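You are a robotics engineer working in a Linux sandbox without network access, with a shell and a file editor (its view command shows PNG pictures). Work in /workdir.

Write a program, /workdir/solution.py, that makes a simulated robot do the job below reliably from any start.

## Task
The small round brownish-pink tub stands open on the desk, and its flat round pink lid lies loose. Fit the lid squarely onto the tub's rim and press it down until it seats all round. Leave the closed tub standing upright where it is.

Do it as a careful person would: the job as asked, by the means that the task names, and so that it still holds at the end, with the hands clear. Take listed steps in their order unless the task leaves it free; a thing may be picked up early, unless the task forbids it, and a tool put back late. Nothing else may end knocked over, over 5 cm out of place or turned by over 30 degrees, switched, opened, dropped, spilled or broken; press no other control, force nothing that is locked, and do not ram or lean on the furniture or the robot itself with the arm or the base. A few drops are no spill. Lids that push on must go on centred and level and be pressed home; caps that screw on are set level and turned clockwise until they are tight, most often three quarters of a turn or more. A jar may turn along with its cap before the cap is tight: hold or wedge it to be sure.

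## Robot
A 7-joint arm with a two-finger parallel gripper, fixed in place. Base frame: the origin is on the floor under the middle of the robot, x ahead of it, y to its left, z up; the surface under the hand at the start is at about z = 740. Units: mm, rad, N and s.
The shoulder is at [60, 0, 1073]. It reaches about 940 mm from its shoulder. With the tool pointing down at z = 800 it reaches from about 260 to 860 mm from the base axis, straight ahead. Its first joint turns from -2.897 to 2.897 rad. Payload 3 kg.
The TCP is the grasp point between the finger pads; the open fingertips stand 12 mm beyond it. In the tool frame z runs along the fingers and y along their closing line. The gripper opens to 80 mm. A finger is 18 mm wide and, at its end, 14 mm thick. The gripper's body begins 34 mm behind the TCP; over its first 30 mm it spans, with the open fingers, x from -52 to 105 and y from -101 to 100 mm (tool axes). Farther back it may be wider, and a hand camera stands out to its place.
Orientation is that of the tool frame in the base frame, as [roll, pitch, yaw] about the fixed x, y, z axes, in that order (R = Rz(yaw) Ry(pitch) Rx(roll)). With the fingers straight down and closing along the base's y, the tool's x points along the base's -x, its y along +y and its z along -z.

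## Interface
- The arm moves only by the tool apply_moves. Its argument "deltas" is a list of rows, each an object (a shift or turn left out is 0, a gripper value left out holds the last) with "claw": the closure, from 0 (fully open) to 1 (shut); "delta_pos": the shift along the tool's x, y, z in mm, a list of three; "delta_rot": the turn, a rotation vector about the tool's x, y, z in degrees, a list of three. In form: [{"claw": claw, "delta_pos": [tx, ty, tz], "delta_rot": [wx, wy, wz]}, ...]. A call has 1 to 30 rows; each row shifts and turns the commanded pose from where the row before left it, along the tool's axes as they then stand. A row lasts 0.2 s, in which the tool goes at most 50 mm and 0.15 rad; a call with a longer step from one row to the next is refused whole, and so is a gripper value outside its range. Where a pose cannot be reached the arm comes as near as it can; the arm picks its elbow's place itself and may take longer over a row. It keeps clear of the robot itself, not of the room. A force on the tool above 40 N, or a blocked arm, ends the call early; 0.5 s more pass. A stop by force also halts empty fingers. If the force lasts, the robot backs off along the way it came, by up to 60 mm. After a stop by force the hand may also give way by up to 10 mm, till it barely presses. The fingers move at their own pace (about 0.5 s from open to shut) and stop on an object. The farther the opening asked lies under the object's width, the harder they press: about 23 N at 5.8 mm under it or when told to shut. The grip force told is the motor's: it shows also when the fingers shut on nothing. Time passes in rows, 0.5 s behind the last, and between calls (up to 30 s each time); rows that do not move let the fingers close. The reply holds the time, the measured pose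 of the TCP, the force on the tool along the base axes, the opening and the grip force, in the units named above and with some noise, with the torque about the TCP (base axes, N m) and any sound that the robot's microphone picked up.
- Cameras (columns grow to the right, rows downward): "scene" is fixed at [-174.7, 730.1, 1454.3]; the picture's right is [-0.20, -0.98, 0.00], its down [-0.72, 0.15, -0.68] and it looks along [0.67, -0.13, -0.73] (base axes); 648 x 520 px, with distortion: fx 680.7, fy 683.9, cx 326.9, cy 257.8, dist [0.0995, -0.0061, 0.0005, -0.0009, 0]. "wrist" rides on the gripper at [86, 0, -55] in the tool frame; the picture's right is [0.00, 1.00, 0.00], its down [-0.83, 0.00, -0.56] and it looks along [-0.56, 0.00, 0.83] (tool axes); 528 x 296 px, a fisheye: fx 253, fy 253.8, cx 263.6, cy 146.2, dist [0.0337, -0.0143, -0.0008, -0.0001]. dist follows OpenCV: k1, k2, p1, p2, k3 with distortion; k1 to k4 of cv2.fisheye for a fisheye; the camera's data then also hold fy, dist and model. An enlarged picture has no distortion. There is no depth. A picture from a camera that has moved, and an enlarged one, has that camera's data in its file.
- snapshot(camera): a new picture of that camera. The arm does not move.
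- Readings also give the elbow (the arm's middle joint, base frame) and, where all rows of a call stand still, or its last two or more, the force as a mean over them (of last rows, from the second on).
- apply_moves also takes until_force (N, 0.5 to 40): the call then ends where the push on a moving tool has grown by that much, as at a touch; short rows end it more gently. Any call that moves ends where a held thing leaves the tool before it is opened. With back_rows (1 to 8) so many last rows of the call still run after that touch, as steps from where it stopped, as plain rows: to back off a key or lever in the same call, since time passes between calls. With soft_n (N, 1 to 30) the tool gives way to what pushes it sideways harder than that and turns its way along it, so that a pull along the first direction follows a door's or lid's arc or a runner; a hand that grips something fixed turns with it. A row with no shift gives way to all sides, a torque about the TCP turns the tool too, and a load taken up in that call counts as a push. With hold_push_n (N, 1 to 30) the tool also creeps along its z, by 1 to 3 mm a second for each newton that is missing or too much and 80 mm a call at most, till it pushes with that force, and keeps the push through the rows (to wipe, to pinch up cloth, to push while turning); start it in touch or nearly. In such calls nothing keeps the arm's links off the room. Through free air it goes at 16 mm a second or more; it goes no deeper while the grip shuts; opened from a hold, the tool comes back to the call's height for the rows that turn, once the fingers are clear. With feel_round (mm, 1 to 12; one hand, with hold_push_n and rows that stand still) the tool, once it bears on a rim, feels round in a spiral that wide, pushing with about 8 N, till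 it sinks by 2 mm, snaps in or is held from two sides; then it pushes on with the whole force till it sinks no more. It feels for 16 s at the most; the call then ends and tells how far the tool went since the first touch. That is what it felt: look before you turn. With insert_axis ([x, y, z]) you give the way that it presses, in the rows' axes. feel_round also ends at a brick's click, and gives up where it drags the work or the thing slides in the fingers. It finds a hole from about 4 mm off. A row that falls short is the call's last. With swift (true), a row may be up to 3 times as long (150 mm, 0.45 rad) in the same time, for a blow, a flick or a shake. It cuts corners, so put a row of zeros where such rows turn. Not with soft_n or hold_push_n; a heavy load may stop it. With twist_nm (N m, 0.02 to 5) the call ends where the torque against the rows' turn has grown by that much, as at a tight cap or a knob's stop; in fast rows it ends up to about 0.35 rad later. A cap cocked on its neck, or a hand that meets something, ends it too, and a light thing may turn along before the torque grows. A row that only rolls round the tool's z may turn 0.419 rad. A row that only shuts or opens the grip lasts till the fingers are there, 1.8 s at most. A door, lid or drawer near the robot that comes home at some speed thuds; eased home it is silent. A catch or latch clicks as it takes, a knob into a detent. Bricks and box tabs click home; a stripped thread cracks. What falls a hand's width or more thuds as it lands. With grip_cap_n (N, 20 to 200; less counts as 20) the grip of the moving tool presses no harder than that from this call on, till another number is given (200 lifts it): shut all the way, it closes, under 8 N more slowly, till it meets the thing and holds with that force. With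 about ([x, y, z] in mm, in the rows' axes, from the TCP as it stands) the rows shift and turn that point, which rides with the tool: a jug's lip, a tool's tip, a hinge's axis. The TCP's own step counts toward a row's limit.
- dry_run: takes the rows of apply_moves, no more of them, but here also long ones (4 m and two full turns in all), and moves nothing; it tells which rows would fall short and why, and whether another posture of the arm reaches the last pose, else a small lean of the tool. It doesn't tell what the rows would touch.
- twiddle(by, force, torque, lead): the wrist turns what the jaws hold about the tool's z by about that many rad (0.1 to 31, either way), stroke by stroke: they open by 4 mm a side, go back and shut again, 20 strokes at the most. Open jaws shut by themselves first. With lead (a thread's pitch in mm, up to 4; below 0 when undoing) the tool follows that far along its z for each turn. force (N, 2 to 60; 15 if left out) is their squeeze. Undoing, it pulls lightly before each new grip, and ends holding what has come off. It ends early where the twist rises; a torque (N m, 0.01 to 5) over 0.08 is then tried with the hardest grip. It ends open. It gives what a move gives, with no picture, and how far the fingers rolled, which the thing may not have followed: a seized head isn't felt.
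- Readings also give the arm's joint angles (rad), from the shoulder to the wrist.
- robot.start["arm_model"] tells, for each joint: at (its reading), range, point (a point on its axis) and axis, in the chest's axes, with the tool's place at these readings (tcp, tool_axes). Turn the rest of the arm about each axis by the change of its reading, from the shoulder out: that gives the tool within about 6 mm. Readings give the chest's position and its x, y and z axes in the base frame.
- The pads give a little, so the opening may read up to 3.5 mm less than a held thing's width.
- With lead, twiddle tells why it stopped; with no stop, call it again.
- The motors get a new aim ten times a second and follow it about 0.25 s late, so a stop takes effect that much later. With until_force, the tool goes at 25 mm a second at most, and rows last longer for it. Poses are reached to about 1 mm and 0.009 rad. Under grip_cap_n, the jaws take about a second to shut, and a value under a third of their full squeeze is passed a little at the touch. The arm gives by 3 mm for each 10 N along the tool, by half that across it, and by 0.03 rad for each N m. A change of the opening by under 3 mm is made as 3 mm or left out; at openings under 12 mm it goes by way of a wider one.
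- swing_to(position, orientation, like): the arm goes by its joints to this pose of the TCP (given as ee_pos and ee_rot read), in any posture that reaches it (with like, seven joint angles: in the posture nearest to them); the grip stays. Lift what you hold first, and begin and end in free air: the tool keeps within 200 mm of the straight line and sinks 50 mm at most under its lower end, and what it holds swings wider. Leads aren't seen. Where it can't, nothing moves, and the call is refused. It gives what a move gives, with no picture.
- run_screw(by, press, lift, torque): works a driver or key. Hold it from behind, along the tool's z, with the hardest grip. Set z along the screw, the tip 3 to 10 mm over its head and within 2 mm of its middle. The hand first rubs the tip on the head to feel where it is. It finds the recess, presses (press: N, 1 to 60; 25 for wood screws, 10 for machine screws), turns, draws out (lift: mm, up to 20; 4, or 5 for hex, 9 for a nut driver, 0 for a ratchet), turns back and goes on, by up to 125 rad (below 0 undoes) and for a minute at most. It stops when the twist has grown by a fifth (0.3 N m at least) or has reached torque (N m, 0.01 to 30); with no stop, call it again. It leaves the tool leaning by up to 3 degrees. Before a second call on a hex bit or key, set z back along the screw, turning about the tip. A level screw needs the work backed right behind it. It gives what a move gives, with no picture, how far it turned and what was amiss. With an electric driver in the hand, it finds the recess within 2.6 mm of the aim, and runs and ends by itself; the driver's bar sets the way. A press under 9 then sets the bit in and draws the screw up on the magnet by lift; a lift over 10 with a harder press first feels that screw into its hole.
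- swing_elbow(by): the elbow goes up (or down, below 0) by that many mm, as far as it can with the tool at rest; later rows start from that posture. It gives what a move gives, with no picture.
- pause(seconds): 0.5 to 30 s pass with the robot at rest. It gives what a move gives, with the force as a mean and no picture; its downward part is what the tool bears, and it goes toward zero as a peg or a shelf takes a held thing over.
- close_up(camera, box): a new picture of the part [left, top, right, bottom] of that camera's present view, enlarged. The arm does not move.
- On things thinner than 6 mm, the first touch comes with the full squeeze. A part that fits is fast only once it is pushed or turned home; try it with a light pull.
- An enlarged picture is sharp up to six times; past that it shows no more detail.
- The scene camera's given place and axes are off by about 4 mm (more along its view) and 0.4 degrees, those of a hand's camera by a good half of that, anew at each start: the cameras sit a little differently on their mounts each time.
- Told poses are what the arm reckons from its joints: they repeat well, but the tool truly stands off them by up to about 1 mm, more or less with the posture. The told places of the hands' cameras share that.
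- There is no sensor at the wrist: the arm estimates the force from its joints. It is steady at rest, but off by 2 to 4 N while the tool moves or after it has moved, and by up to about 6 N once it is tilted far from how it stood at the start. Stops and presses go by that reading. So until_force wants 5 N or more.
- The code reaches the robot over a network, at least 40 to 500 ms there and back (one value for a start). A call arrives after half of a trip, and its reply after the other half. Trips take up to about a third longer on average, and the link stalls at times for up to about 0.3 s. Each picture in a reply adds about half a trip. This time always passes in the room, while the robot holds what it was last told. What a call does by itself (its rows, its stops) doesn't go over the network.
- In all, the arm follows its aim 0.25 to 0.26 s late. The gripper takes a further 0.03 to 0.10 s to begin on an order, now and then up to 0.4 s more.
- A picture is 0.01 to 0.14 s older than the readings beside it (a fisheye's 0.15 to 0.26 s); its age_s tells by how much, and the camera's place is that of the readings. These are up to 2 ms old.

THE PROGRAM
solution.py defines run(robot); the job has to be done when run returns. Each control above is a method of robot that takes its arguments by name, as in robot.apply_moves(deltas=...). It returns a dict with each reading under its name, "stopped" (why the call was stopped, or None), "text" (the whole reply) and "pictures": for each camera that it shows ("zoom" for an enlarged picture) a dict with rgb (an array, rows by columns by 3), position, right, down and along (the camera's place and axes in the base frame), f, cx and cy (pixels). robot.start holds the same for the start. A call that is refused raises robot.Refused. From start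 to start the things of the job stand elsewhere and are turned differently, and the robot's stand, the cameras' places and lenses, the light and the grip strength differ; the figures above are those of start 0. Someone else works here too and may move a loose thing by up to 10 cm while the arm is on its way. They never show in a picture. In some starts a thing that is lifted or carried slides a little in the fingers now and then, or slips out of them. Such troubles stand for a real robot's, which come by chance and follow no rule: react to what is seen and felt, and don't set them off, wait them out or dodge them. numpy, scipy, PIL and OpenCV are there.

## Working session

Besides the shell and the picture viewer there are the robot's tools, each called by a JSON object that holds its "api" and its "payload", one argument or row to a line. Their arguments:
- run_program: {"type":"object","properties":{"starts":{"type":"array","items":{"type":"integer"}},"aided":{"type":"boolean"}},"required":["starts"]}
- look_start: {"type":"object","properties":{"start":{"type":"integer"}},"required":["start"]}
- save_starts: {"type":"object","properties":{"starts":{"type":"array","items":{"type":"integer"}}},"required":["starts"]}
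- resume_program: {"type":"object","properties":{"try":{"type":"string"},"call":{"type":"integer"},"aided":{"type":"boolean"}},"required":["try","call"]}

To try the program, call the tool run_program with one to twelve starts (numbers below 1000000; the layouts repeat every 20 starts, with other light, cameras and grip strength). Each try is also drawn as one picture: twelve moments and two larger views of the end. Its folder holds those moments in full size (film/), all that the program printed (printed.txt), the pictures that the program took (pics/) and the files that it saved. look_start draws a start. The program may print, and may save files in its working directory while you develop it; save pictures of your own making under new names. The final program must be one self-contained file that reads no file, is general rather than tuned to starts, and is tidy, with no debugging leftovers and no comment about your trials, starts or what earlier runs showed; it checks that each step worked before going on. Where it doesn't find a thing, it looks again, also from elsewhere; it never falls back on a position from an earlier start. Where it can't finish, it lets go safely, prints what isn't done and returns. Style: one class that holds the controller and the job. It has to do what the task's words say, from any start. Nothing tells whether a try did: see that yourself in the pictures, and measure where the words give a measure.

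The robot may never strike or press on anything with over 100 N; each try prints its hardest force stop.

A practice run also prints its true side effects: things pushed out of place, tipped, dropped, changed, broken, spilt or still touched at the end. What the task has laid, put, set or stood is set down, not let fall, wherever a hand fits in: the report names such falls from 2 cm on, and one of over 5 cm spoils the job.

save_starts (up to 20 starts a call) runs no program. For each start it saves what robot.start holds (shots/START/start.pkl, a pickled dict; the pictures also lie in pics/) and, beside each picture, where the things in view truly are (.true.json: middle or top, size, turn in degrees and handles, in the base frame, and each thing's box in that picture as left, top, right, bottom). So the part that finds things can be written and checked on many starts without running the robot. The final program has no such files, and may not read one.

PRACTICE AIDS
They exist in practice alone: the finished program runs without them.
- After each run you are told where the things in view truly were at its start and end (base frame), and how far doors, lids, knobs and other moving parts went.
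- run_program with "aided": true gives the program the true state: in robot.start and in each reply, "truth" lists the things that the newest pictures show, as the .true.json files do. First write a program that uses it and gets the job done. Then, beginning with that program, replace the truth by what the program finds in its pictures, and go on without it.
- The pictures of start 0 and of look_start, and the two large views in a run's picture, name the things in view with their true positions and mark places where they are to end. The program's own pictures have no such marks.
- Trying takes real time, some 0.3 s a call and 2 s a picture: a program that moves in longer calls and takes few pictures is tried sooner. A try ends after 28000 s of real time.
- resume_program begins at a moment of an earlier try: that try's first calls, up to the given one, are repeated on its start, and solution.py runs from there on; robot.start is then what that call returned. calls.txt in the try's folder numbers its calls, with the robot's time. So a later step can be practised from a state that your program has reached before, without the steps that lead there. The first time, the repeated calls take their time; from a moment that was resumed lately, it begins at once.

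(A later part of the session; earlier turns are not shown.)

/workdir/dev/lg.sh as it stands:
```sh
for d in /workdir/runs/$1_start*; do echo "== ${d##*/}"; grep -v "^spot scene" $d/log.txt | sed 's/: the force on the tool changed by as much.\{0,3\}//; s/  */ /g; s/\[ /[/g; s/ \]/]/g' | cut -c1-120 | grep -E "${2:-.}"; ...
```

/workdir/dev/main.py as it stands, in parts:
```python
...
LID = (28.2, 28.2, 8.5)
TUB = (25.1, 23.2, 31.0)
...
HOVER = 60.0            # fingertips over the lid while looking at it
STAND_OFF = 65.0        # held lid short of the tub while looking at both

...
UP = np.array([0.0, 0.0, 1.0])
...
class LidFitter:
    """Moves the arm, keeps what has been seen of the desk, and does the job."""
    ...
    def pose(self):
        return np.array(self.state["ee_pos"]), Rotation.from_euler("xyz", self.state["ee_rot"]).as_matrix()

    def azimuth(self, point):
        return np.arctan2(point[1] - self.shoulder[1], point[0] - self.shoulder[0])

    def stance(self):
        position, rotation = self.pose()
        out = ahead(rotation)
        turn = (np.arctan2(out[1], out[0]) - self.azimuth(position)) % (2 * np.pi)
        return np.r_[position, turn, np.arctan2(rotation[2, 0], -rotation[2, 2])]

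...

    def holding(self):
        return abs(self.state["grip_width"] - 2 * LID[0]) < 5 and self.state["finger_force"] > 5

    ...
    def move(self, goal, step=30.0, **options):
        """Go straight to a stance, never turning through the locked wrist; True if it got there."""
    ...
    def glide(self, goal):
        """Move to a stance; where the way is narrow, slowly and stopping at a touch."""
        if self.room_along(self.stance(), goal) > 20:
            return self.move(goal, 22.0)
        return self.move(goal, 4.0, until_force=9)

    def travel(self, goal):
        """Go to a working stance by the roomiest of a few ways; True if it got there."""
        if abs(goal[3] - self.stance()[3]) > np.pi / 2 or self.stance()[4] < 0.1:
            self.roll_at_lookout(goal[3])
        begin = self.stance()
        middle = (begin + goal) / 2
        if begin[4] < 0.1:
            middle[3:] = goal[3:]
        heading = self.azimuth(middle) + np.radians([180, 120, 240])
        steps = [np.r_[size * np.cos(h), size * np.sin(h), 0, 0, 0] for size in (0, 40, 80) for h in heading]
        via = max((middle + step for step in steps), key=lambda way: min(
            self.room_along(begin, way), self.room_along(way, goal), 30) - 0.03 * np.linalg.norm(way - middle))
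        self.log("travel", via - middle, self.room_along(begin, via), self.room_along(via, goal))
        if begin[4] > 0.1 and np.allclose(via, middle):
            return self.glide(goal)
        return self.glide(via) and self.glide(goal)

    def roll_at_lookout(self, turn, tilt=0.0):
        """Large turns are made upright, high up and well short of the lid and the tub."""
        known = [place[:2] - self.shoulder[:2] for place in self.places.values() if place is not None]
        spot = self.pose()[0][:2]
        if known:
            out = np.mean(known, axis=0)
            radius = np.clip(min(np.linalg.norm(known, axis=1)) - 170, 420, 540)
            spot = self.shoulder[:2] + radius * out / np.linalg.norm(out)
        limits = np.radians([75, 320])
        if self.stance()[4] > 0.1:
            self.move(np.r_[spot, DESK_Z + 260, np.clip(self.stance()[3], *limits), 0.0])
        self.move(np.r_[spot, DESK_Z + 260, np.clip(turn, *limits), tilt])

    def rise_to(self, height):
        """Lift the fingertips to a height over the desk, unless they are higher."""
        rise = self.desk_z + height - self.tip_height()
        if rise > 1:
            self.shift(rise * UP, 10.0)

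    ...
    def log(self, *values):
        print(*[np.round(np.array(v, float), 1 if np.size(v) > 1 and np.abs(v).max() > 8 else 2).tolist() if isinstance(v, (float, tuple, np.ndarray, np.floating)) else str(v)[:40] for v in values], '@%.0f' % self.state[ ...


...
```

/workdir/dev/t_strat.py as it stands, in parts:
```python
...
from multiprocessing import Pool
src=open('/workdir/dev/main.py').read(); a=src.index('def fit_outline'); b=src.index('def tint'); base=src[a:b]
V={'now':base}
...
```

```bash
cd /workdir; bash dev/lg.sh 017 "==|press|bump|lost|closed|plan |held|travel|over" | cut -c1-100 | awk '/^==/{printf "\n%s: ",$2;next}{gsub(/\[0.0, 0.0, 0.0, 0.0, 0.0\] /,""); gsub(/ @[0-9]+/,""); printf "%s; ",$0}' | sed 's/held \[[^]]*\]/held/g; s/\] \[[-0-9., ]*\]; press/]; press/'
```

```text
017_start108: plan [32.5, 40.0, 35.0] [115.7, 15.7, 152.5] [60.2, 14.9, 78.5] [3.2, 123.1]; travel 130.17 115.69; travel 108.26 104.39; held [1.5, 0.21, -0.92] 0.98; over [-0.61, 0.29, -0.63]; press True 26.2; closed? 0.57 [-0.3, 1.07, 3.07]; travel 62.64 86.62; 
017_start109: plan [30.0, 40.0, 45.0] [126.8, 15.7, 215.1] [91.7, 14.9, 87.2] [2.9, 30.3]; travel 162.57 126.77; travel 126.0 129.23; held [1.27, -0.32, -0.3] 0.96; over [-0.03, -0.14, 0.05]; press True 26.3; closed? 0.56 [0.23, 1.61, 3.06]; travel 95.63 122.86; 
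017_start110: plan [27.5, 40.0, 45.0] [131.3, 15.7, 235.8] [84.2, 14.9, 130.8] [2.8, 22.2]; travel 176.69 131.27; travel 122.28 126.0; held [0.88, -0.77, -0.19] 0.97; over [-0.03, 0.03, 0.44]; press True 25.5; closed? 0.05 [-0.01, 1.16, 2.55]; travel 80.34 102.16; 
017_start111: plan [315.0, 40.0, 315.0] [66.2, 16.3, 219.8] [157.8, 14.9, 144.3] [15.7, -9.0]; travel 137.89 66.23; travel 68.65 109.95; held [-0.43, 2.13, -0.03] 0.91; over [-0.48, 0.01, 0.66]; press True 25.9; closed? 0.58 [0.4, 1.1, 3.08]; travel 178.63 155.08; 
017_start112: plan [35.0, 40.0, 37.5] [111.8, 15.7, 166.5] [42.6, 14.9, 69.9] [6.7, 322.1]; travel 161.18 111.78; travel 100.19 90.53; held [-0.58, -0.78, 0.11] 0.97; over [-0.92, -0.12, 0.0]; press True 25.11; closed? 0.39 [0.53, 0.44, 2.89]; travel 45.86 69.2; 
017_start114: plan [27.5, 40.0, 45.0] [125.3, 15.7, 171.2] [67.8, 14.9, 100.1] [2.4, 27.7]; travel 153.59 125.29; travel 125.29 127.42; held [-0.62, 1.63, -1.86] 0.96; over [-0.05, -0.38, 0.61]; press True 27.5; closed? 0.71 [-0.35, 0.92, 3.21]; travel 67.49 101.38; 
017_start124: plan [30.0, 45.0, 67.5] [123.5, 12.6, 286.0] [32.7, 13.8, 25.3] [17.3, 859.8]; travel 115.95 123.52; travel 78.3 71.3; held [-0.94, 1.31, -3.83] 0.96; over [-0.0, -0.15, -0.03]; press True 29.4; closed? -0.09 [0.73, -0.33, 2.41]; travel 42.58 72.2; 
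```

```bash
cd /workdir; grep -rhoE ".{60}snap.{40}" runs/00[345]*/printed.txt | head -3; grep -h "^grip" runs/0*/log.txt | awk '{print int($3)}' | sort -n | uniq | tr '\n' ' '
python - <<'E'
s=open('dev/main.py').read()
def rep(a,b):
    global s
    assert s.count(a)==1,(s.count(a),a)
    s=s.replace(a,b)
def cut(a,b,new):
    global s
    i=s.index(a); j=s.index(b,i); s=s[:i]+new+s[j:]
rep('''        if abs(goal[3] - self.stance()[3]) > np.pi / 2 or self.stance()[4] < 0.1:
            self.roll_at_lookout(goal[3])
        begin = self.stance()
        middle = (begin + goal) / 2
        if begin[4] < 0.1:
            middle[3:] = goal[3:]
''','''        rolls = abs(goal[3] - self.stance()[3]) > np.pi / 2 or not self.leaning()
        if rolls and not self.roll_at_lookout(goal[3]):
            return False
        begin = self.stance()
        middle = (begin + goal) / 2
        if rolls:
            middle[3:] = goal[3:]
''')
rep("        if begin[4] > 0.1 and np.allclose(via, middle):","        if not rolls and np.allclose(via, middle):")
cut("        if self.stance()[4] > 0.1:\n            self.move(np.r_[spot","    def rise_to",'''        if self.leaning():
            self.retreat()
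            self.glide(np.r_[spot, LOOKOUT_Z, np.clip(self.stance()[3], *limits), 0.0])
        return self.move(np.r_[spot, LOOKOUT_Z, np.clip(turn, *limits), tilt])

    def retreat(self):
        """Draw the hand back along its fingers."""
        self.glide(self.stance() - np.r_[110 * self.pose()[1][:, 2], 0, 0])

''')
rep('''        if self.stance()[4] > 0.1:
            self.travel(self.stance() - np.r_[110 * self.pose()[1][:, 2], 0, 0])
''','''        if self.leaning():
            self.retreat()
''')
rep('''    def holding(self):''','''    def leaning(self):
        return self.stance()[4] > 0.1

    def holding(self):''')
rep("STAND_OFF = 65.0 ","LOOKOUT_Z = 1000.0      # where the hand surveys the desk and makes large turns\nSTAND_OFF = 65.0 ")
open('dev/main.py','w').write(s)
E
cat > dev/tail_move.py <<'E'

class Moved(LidFitter):
    def map_desk(self):
        LidFitter.map_desk(self)
        k = int(self.places[TUB][0]) // 20 % 2
        az = self.azimuth(self.places[LID]); r = np.array([np.cos(az), np.sin(az), 0]); l = np.cross(UP, r)
        self.places[LID] = self.places[LID] + (70 * r + 50 * l if self.places[TUB][1] > 500 else 30 * r - 90 * l)
        self.places[TUB] = self.places[TUB] + (60 * r + 20 * l if self.places[TUB][1] > 500 else -60 * r - 75 * l)
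        self.log('BELIEF', self.places[LID], self.places[TUB])
def run(robot): Moved(robot).run()
E
cat dev/main.py dev/tail_move.py > solution.py; python -c "import solution"
```

```text
21 23 25 26 28 29 30 32 34 35 36 38 39 40 41 42 43 44 45 
```

{"api": "run_program", "payload": {
  "starts": [119,123],
  "aided": true
}}

```text
start 119: the program ran to its end; ended at 106 s after 67 calls; force stops 0; side effects: none; picture: runs/018_start119/film.png
truly, at the start (base frame, mm): small tub middle [324.0, 716.0, 756.0], turned -73.0 degrees; glass side door middle [22.0, 766.0, 1027.0], turned to -0.0 degrees (shut 0.0, open 110.0); left mouse button middle [7.0, 702.0, 766.0], slid to -0.0 (shut 0.0, open 1.0); wireless mouse middle [21.0, 675.0, 761.0], turned -1.0 degrees; down-arrow key middle [-316.0, 744.0, 763.0], slid to -0.0 (shut 0.0, open 4.0); left-arrow key middle [-332.0, 733.0, 763.0], slid to -0.0 (shut 0.0, open 4.0); right-arrow key middle [-300.0, 755.0, 763.0], slid to -0.0 (shut 0.0, open 4.0); second ctrl key middle [-353.0, 719.0, 763.0], slid to -0.0 (shut 0.0, open 4.0); scroll wheel middle [21.0, 706.0, 767.0], turned to -0.0 degrees (shut 0.0, open 360.0); work mat middle [-25.0, 714.0, 741.0], turned 0.0 degrees; keypad zero key middle [-273.0, 774.0, 763.0], slid to -0.0 (shut 0.0, open 4.0); menu key middle [-373.0, 705.0, 763.0], slid to -0.0 (shut 0.0, open 4.0); right mouse button middle [35.0, 701.0, 766.0], slid to -0.0 (shut 0.0, open 1.0); second fn key middle [-392.0, 692.0, 763.0], slid to -0.0 (shut 0.0, open 4.0); keypad dot key middle [-249.0, 790.0, 763.0], slid to -0.0 (shut 0.0, open 4.0); up-arrow key middle [-327.0, 760.0, 764.0], slid to -0.0 (shut 0.0, open 4.0)
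truly, at the end (base frame, mm): small tub middle [325.0, 717.0, 756.0], turned -73.0 degrees; lid middle [325.0, 717.0, 770.0], turned 10.0 degrees; case screw middle [386.0, 669.0, 743.0], turned 0.0 degrees; wire nippers middle [396.0, 594.0, 746.0], turned 0.0 degrees; wire nippers handle middle [417.0, 582.0, 746.0], turned to -0.0 degrees (shut 0.0, open 32.0); small pliers middle [446.0, 799.0, 747.0], turned 0.0 degrees; small pliers handle middle [479.0, 791.0, 754.0], turned to 0.0 degrees (shut 0.0, open 32.0); combination pliers middle [499.0, 794.0, 746.0], turned 0.0 degrees; combination pliers handle middle [521.0, 771.0, 746.0], turned to 0.0 degrees (shut 0.0, open 32.0); long screwdriver middle [549.0, 802.0, 753.0], turned -175.0 degrees; long-handled pliers handle middle [460.0, 852.0, 745.0], turned to 0.0 degrees (shut 0.0, open 32.0); long-handled pliers middle [455.0, 900.0, 745.0], turned 0.0 degrees; front panel lead middle [404.0, 957.0, 943.0]; front panel plug middle [404.0, 957.0, 820.0], turned -7.0 degrees; right mouse button middle [35.0, 701.0, 766.0], slid to -0.0 (shut 0.0, open 1.0); sata plug middle [610.0, 874.0, 792.0], turned -13.0 degrees
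truly, parts that move: glass side door turns from 0 (shut) to 110 (open) degrees: -0 at the start, -0 to -0 on the way, -0 at the end; left mouse button slides from 0 (shut) to 1 (open) mm: -0 at the start, -0 to -0 on the way, -0 at the end; down-arrow key slides from 0 (shut) to 4 (open) mm: -0 at the start, -0 to -0 on the way, -0 at the end; left-arrow key slides from 0 (shut) to 4 (open) mm: -0 at the start, -0 to -0 on the way, -0 at the end; right-arrow key slides from 0 (shut) to 4 (open) mm: -0 at the start, -0 to -0 on the way, -0 at the end; second ctrl key slides from 0 (shut) to 4 (open) mm: -0 at the start, -0 to -0 on the way, -0 at the end; scroll wheel turns from 0 (shut) to 360 (open) degrees: -0 at the start, -0 to -0 on the way, -0 at the end; keypad zero key slides from 0 (shut) to 4 (open) mm: -0 at the start, -0 to -0 on the way, -0 at the end
The lid is seated on the tub.

start 123: the program ran to its end; ended at 61 s after 41 calls; force stops 0; side effects: none; picture: runs/018_start123/film.png
truly, at the start (base frame, mm): small tub middle [758.0, 352.0, 756.0], turned -5.0 degrees; wireless mouse middle [492.0, 463.0, 761.0], turned -46.0 degrees; left mouse button middle [501.0, 491.0, 766.0], slid to -0.0 (shut 0.0, open 1.0); glass side door middle [556.0, 526.0, 1027.0], turned to -0.0 degrees (shut 0.0, open 110.0); right mouse button middle [521.0, 471.0, 766.0], slid to -0.0 (shut 0.0, open 1.0); work mat middle [486.0, 523.0, 741.0], turned -45.0 degrees
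truly, at the end (base frame, mm): small tub middle [760.0, 354.0, 756.0], turned -7.0 degrees; lid middle [760.0, 354.0, 770.0], turned -14.0 degrees; small pliers middle [880.0, 250.0, 747.0], turned -45.0 degrees; wire nippers middle [700.0, 140.0, 746.0], turned -45.0 degrees; small pliers handle middle [898.0, 221.0, 754.0], turned to 0.0 degrees (shut 0.0, open 32.0); combination pliers middle [914.0, 209.0, 746.0], turned -45.0 degrees; wire nippers handle middle [707.0, 117.0, 746.0], turned to -0.0 degrees (shut 0.0, open 32.0); long-handled pliers handle middle [927.0, 278.0, 745.0], turned to 0.0 degrees (shut 0.0, open 32.0); front panel lead middle [962.0, 391.0, 943.0]; combination pliers handle middle [914.0, 177.0, 746.0], turned to 0.0 degrees (shut 0.0, open 32.0); front panel plug middle [962.0, 391.0, 820.0], turned -52.0 degrees; long-handled pliers middle [958.0, 315.0, 745.0], turned -45.0 degrees; long screwdriver middle [956.0, 179.0, 753.0], turned 140.0 degrees; empty computer case middle [948.0, 511.0, 950.0], turned -52.0 degrees; tape roll middle [1043.0, 271.0, 746.0], turned -45.0 degrees; sata plug middle [1050.0, 187.0, 792.0], turned -58.0 degrees
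truly, parts that move: left mouse button slides from 0 (shut) to 1 (open) mm: -0 at the start, -0 to -0 on the way, -0 at the end; glass side door turns from 0 (shut) to 110 (open) degrees: -0 at the start, -0 to -0 on the way, -0 at the end; right mouse button slides from 0 (shut) to 1 (open) mm: -0 at the start, -0 to -0 on the way, -0 at the end; computer power button slides from 0 (shut) to 2 (open) mm: -0 at the start, -0 to -0 on the way, -0 at the end; reset button slides from 0 (shut) to 2 (open) mm: -0 at the start, -0 to -0 on the way, -0 at the end; wire nippers handle turns from 0 (shut) to 32 (open) degrees: -0 at the start, -0 to -0 on the way, -0 at the end; small pliers handle turns from 0 (shut) to 32 (open) degrees: 0 at the start, 0 to 0 on the way, 0 at the end; scroll wheel turns from 0 (shut) to 360 (open) degrees: -0 at the start, -0 to -0 on the way, -0 at the end
The lid is seated on the tub.
```

```bash
cd /workdir; wc -l dev/main.py; sed -n 1,330p dev/main.py
```

```text
761 dev/main.py
"""Close the small tub: find it and its lid, pick the lid up and press it onto the rim.

The hand works leaning outward, which lengthens its reach and points its camera down.
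A pose is kept as a stance (x, y, z, turn, tilt): turn is the heading of the hand's camera side,
from 0 to 2 pi off the direction away from the shoulder; tilt leans the fingers toward it.
"""
import itertools

import cv2
import numpy as np
from scipy.spatial.transform import Rotation

DESK_Z = 740.0
# Round things: radius at the top, radius at the foot, height.
LID = (28.2, 28.2, 8.5)
TUB = (25.1, 23.2, 31.0)
RIM = (25.1, 25.1, 0.0)
SEAT_HEIGHT = 25.0      # lower edge of the seated lid over the desk
CARRY_HEIGHT = 44.0     # lower edge of the carried lid over the desk
HOVER = 60.0            # fingertips over the lid while looking at it
LOOKOUT_Z = 1000.0      # where the hand surveys the desk and makes large turns
STAND_OFF = 65.0        # held lid short of the tub while looking at both

PAD = np.array([-5.5, 0.0, 8.4])        # middle of the lowest pads of a leaning hand
TIP = np.array([-9.0, 0.0, 12.0])       # its lowest edge
UP = np.array([0.0, 0.0, 1.0])
LEVEL = np.array([1.0, 1.0, 0.0])
FOREARM_KINK = 0.21     # of the forearm's axis, off the line from elbow to wrist
BULGE_OFFSET, BULGE_RADIUS = 80.0, 50.0
TILTS = np.radians([35, 40, 45, 50])
# A leaning hand that heads straight outward locks its wrist, so it heads left or right.
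LEFT = np.radians(np.arange(25, 76, 2.5))
RIGHT = 2 * np.pi - LEFT
MAP_HALF, MAP_STEP = 450.0, 1.5


def tool_rotation(heading, tilt):
    out = np.array([np.cos(heading), np.sin(heading), 0.0])
    x = np.cos(tilt) * out + np.sin(tilt) * UP
    z = np.sin(tilt) * out - np.cos(tilt) * UP
    return np.column_stack([x, np.cross(z, x), z])


def ahead(rotation):
    """Level unit vector along the heading of the hand."""
    return np.cross(UP, rotation[:, 1])


def ring(count):
    angles = np.arange(count) * 2 * np.pi / count
    return np.column_stack([np.cos(angles), np.sin(angles)])


def grid(centre, half, step):
    axis = np.arange(-half, half + step / 2, step)
    return np.dstack(np.meshgrid(centre[0] + axis, centre[1] + axis))


def at_height(xy, z):
    return np.dstack([xy, np.full(xy.shape[:2], z)])


def hand_hull():
    """Points on the open hand, its camera and the wrist, in the tool frame."""
    points = []
    for z, half_x, half_y in ((-34, 16, 94), (-45, 19, 100), (-70, 22, 101), (-110, 28, 99)):
        points += itertools.product((-half_x, half_x), np.linspace(-half_y, half_y, 15), (z,))
    points += itertools.product((-9, 9), (-54, -40, 40, 54), (12, 0, -15))
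    points += itertools.product((-52, -35), (-16, 0, 16), (-47, -65, -85))
    points += itertools.product((75, 103), (-14, 14), (-46, -76))
    points += [(x, y, z) for x, y in 48 * ring(10) for z in (-140, -190, -250)]
    return np.array(points, float)


def project(pic, points):
    """Pixel positions of base-frame points; points behind the camera land far outside."""
    d = np.asarray(points, float) - pic["position"]
    x, y, z = d @ pic["right"], d @ pic["down"], d @ pic["along"]
    in_front = z > 0.2 * np.linalg.norm(d, axis=-1)
    z = np.where(in_front, z, 1.0)
    a, b = x / z, y / z
    k = pic.get("dist")
    if pic.get("model") == "fisheye":
        r = np.hypot(a, b) + 1e-9
        t = np.arctan(r)
        gain = t * np.polyval([k[3], k[2], k[1], k[0], 1.0], t * t) / r
        a, b = a * gain, b * gain
    elif k is not None:
        r2 = a * a + b * b
        in_front &= r2 < 1.0
        gain = np.polyval([k[4], k[1], k[0], 1.0], r2)
        a, b = (a * gain + 2 * k[2] * a * b + k[3] * (r2 + 2 * a * a),
                b * gain + 2 * k[3] * a * b + k[2] * (r2 + 2 * b * b))
    uv = np.stack([pic["cx"] + pic["f"] * a, pic["cy"] + pic.get("fy", pic["f"]) * b], -1)
    return np.where(in_front[..., None], uv, -1e3).astype(np.float32)


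def sample(pic, image, xy, z):
    """Values of an image at the points xy (rows by columns by 2) of a level plane; NaN outside."""
    uv = project(pic, at_height(xy, z))
    return cv2.remap(image, uv[..., 0], uv[..., 1], cv2.INTER_LINEAR,
                     borderMode=cv2.BORDER_CONSTANT, borderValue=(np.nan,) * 4)


def pixel_size(pic, point):
    return np.linalg.norm(point - pic["position"]) / pic["f"]


def colour_channels(pic, blur):
    """Logarithms of brightness, red over green and green over blue."""
    rgb = cv2.GaussianBlur(pic["rgb"].astype(np.float32), (0, 0), blur)
    r, g, b = np.log(rgb + 3.0).transpose(2, 0, 1)
    return np.dstack([np.log(rgb.mean(2) + 3.0), r - g, g - b])


def pinkness(pic, blur):
    """High on the lid and the tub, and nearly blind to shadows and wood grain."""
    channels = colour_channels(pic, blur)
    return channels[..., 1] - 0.85 * channels[..., 2]


def outline(eye, top, shape, normal, plane, lean=(0.0, 0.0)):
    """Outline of a round thing seen from eye, as points in a level plane, along outward normals.

    top is the middle of its top; lean turns it about x and y, in degrees.
    """
    r_top, r_foot, height = shape
    axes = Rotation.from_rotvec([*lean, 0.0], degrees=True).as_matrix()
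    spoke = normal @ axes[:, :2].T
    rays = (top - eye + r_top * spoke, top - eye + r_foot * spoke - height * axes[:, 2])
    upper, lower = (eye[:2] + ray[..., :2] * (plane - eye[2]) / ray[..., 2:] for ray in rays)
    return np.where(((lower - upper) * normal).sum(-1, keepdims=True) > 0, lower, upper)


def candidates(pic, shape, around, half):
    """Places at the height of around where a pink patch has the given outline, best first."""
    plane = around[2]
    pink = pinkness(pic, float(np.clip(1.2 / pixel_size(pic, around), 0.8, 6.0)))
    cells = at_height(grid(around, half, 2.5), plane)
    score = np.zeros(cells.shape[:2], np.float32)
    normals = ring(20)
    for normal in normals:
        edge = outline(pic["position"], cells, shape, normal, plane)
        step = sample(pic, pink, edge - 3.5 * normal, plane) - sample(pic, pink, edge + 3.5 * normal, plane)
        score += np.nan_to_num(np.clip(step / 0.15, -0.5, 1.0)) / len(normals)
    found = []
    while len(found) < 10 and score.max() > 0.55:
        found.append(cells[np.unravel_index(score.argmax(), score.shape)])
        score[np.linalg.norm(cells - found[-1], axis=2) < 25] = 0
    return found


def probe_edge(pic, pink, shape, pose, reach):
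    """Fall of pinkness across an outline, by normal and by tenth of a mm from -reach to reach.

    Also tells how far the outline moves along each normal with each number of the pose.
    """
    normals = ring(90)
    edge, *nudged = (outline(pic["position"], p[:3], shape, normals, pose[2], p[3:])
                     for p in [pose, *(pose + np.eye(5))])
    gap = int(max(6, 10 * pixel_size(pic, pose[:3])))
    offsets = 0.1 * np.arange(-10 * reach - gap, 10 * reach + gap + 1)
    rays = edge[:, None] + offsets[:, None] * normals[:, None]
    tangents = normals[:, None, ::-1] * [-1, 1]
    profile = np.mean([sample(pic, pink, rays + side * tangents, pose[2]) for side in (-0.7, 0.0, 0.7)], axis=0)
    fall = cv2.GaussianBlur(np.nan_to_num(profile[:, :-2 * gap] - profile[:, 2 * gap:]), (15, 1), 3)
    return fall, ((nudged - edge) * normals).sum(-1).T


def fit_outline(pic, shape, guess, freedom, lean=(0.0, 0.0)):
    """Fit the outline to the edge of a pink patch: the share that fits, the top's middle, the lean.

    freedom is how many of x, y, z and the two angles of lean are fitted. Whole outlines are
    compared first, as in shade the lid's groove can show a stronger edge than its border.
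    """
    pink = pinkness(pic, max(0.7, 0.3 / pixel_size(pic, guess)))
    pose = np.r_[guess, lean]
    fall, gain = probe_edge(pic, pink, shape, pose, 9)
    sideways = np.arange(-6, 6.1, 0.75)
    shifts = np.array(list(itertools.product(sideways, sideways, range(-12, 13, 2) if freedom > 2 else [0])))
    columns = np.clip(np.round(10 * (9 + shifts @ gain[:, :3].T)).astype(int), 0, fall.shape[1] - 1)
    pose[:3] += shifts[np.clip(fall, 0, 0.12)[np.arange(len(fall)), columns].sum(1).argmax()]
    tolerance = 0.6 if freedom > 2 else 1.2
    for reach in (3, 3, 2):
        fall, gain = probe_edge(pic, pink, shape, pose, reach)
        found, valid, gain = 0.1 * fall.argmax(1) - reach, fall.max(1) > 0.05, gain[:, :freedom]
        weight = valid.astype(float)
        for width in (4.0, 2.0, 1.4, 1.0, 1.0):
            weighted = gain.T * weight ** 2
            change = np.linalg.solve(weighted @ gain + 0.02 * np.eye(freedom), weighted @ found)
            miss = np.abs(found - gain @ change)
            weight = valid / (1 + (miss / (width * tolerance)) ** 2)
        pose[:freedom] += np.clip(change, -10, 10)
    return np.mean(valid & (miss < tolerance)), pose[:3], pose[3:]


def tint(pic, shape, place):
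    """Colour channels of a thing's top less those of the desk beside it, or None if out of view."""
    channels = colour_channels(pic, 1.0)
    normals = ring(36)
    inner = place[:2] + np.linspace(0.2, 0.85, 6)[:, None, None] * shape[0] * normals
    outer = (outline(pic["position"], place, shape, normals, place[2])
             + np.linspace(6, 20, 4)[:, None, None] * normals)
    inside, outside = (sample(pic, channels, xy, place[2]).reshape(-1, 3) for xy in (inner, outer))
    inside, outside = (values[np.isfinite(values[:, 0])] for values in (inside, outside))
    if min(len(inside), len(outside)) < 30:
        return None
    desk = outside[outside[:, 0] >= np.median(outside[:, 0])]
    return np.median(inside, 0) - np.median(desk, 0)


def has_colour(pic, shape, place):
    """Against the desk the lid is a light pink; the inside of the tub is darker and redder."""
    colour = tint(pic, shape, place)
    if colour is None:
        return False
    light, red, yellow = colour
    depth = red - 0.15 * light
    if not (red > 0.01 and 0.06 < red - yellow < 0.6 and -0.25 < yellow < 0.35):
        return False
    return -0.3 < depth < 0.27 if shape == LID else 0.25 < depth < 0.95


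def read_desk(pic, cells):
    """Sort the map cells in a hand-camera picture: seen, light, broad and dark, and thin things.

    Broad, evenly dark things are taken to be tall; a ruled mat is not evenly dark.
    """
    view = sample(pic, colour_channels(pic, 0.5), cells, DESK_Z)
    rays = at_height(cells, DESK_Z) - pic["position"]
    clear_of_fingers = rays @ pic["down"] < 0.2 * (rays @ pic["along"])
    seen = np.isfinite(view[..., 0]) & clear_of_fingers & (np.linalg.norm(rays, axis=2) < 700)
    if not seen.any():
        return seen, seen, seen, seen
    values = view[seen]
    desk = np.median(values[values[:, 0] >= np.percentile(values[:, 0], 55)], axis=0)
    view = np.where(seen[..., None], view - desk, np.float32([-3, 0, 0]))
    narrow, broad = (cv2.getStructuringElement(cv2.MORPH_ELLIPSE, (2 * int(radius / MAP_STEP) + 1,) * 2)
                     for radius in (14, 20))
    level = np.exp(cv2.morphologyEx(view[..., 0], cv2.MORPH_CLOSE, narrow))
    odd = (np.linalg.norm(view[..., 1:], axis=2) > 0.33) | (np.exp(view[..., 0]) < 0.55)
    thin = cv2.morphologyEx(odd.astype(np.uint8), cv2.MORPH_TOPHAT, broad)
    thin = cv2.morphologyEx(thin, cv2.MORPH_OPEN, np.ones((3, 3), np.uint8)) > 0
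    inner = cv2.erode(seen.astype(np.uint8), narrow) > 0
    return seen, seen & (level > 0.48), inner & (level < 0.35), seen & thin


def large_patches(mask, area):
    _, labels, stats, _ = cv2.connectedComponentsWithStats(mask.astype(np.uint8))
    return mask & (stats[labels, cv2.CC_STAT_AREA] * MAP_STEP ** 2 > area)


def signed_distance(mask):
    """Distance of each map cell from the marked cells, negative inside them."""
    outside, inside = (cv2.distanceTransform(m.astype(np.uint8), cv2.DIST_L2, 5) for m in (~mask, mask))
    return MAP_STEP * (np.minimum(outside, 999) - np.minimum(inside, 999))


class LidFitter:
    """Moves the arm, keeps what has been seen of the desk, and does the job."""

    def __init__(self, robot):
        self.robot = robot
        self.state = robot.start
        joints = np.array(robot.start["arm_model"]["point"]) + robot.start["chest position"]
        self.shoulder = joints[1]
        self.upper_arm, self.forearm = np.linalg.norm(np.diff(joints[[1, 3, 5]], axis=0), axis=1)
        self.arm_length = self.upper_arm + self.forearm
        position, rotation = self.pose()
        wrist = rotation.T @ (joints[5] - position)
        self.wrist_back, self.wrist_side = -wrist[2], np.hypot(*wrist[:2])
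        self.hull = hand_hull()
        self.places = {LID: None, TUB: None}    # middles of the tops, as last seen
        self.cells = None                       # map of the desk
        self.light = self.dark = self.thin = self.beyond_edge = None
        self.from_tall = self.from_thin = None
        self.bumps = []                         # places and turns at which the hand met something
        self.desk_z = DESK_Z                    # as felt by the fingertips
        self.height_error = 0.0                 # of the hand camera
        self.free_spot = None                   # where the lid was first taken from
        self.lean = np.zeros(2)                 # of the loose lid, in degrees about x and y
        self.presses = 0
        self.snapped = False

    # ---- poses ----

    def pose(self):
        return np.array(self.state["ee_pos"]), Rotation.from_euler("xyz", self.state["ee_rot"]).as_matrix()

    def azimuth(self, point):
        return np.arctan2(point[1] - self.shoulder[1], point[0] - self.shoulder[0])

    def stance(self):
        position, rotation = self.pose()
        out = ahead(rotation)
        turn = (np.arctan2(out[1], out[0]) - self.azimuth(position)) % (2 * np.pi)
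        return np.r_[position, turn, np.arctan2(rotation[2, 0], -rotation[2, 2])]

    def rotation_of(self, stance):
        return tool_rotation(self.azimuth(stance) + stance[3], stance[4])

    def stance_at(self, xy, tip_z, turn, tilt, short=0.0):
        """The stance with the pads at xy, or so far short of it, and the fingertips at tip_z."""
        rotation = tool_rotation(self.azimuth(xy) + turn, tilt)
        pads = xy[:2] - short * ahead(rotation)[:2]
        return np.r_[pads - (rotation @ PAD)[:2], tip_z - (rotation @ TIP)[2], turn, tilt]

    def pads(self):
        position, rotation = self.pose()
        return position + rotation @ PAD

    def tip_height(self):
        position, rotation = self.pose()
        return (position + rotation @ TIP)[2]

    def leaning(self):
        return self.stance()[4] > 0.1

    def holding(self):
        return abs(self.state["grip_width"] - 2 * LID[0]) < 5 and self.state["finger_force"] > 5

    # ---- moving ----

    def send(self, rows, **options):
        """Run rows; True if nothing stopped them."""
        for first in range(0, len(rows), 30):
            self.state = self.robot.apply_moves(deltas=rows[first:first + 30], **options)
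            if self.state["stopped"]:
                self.log("  stop", self.state["stopped"][11:], self.stance(), self.state["wrist_force"])
                return False
```

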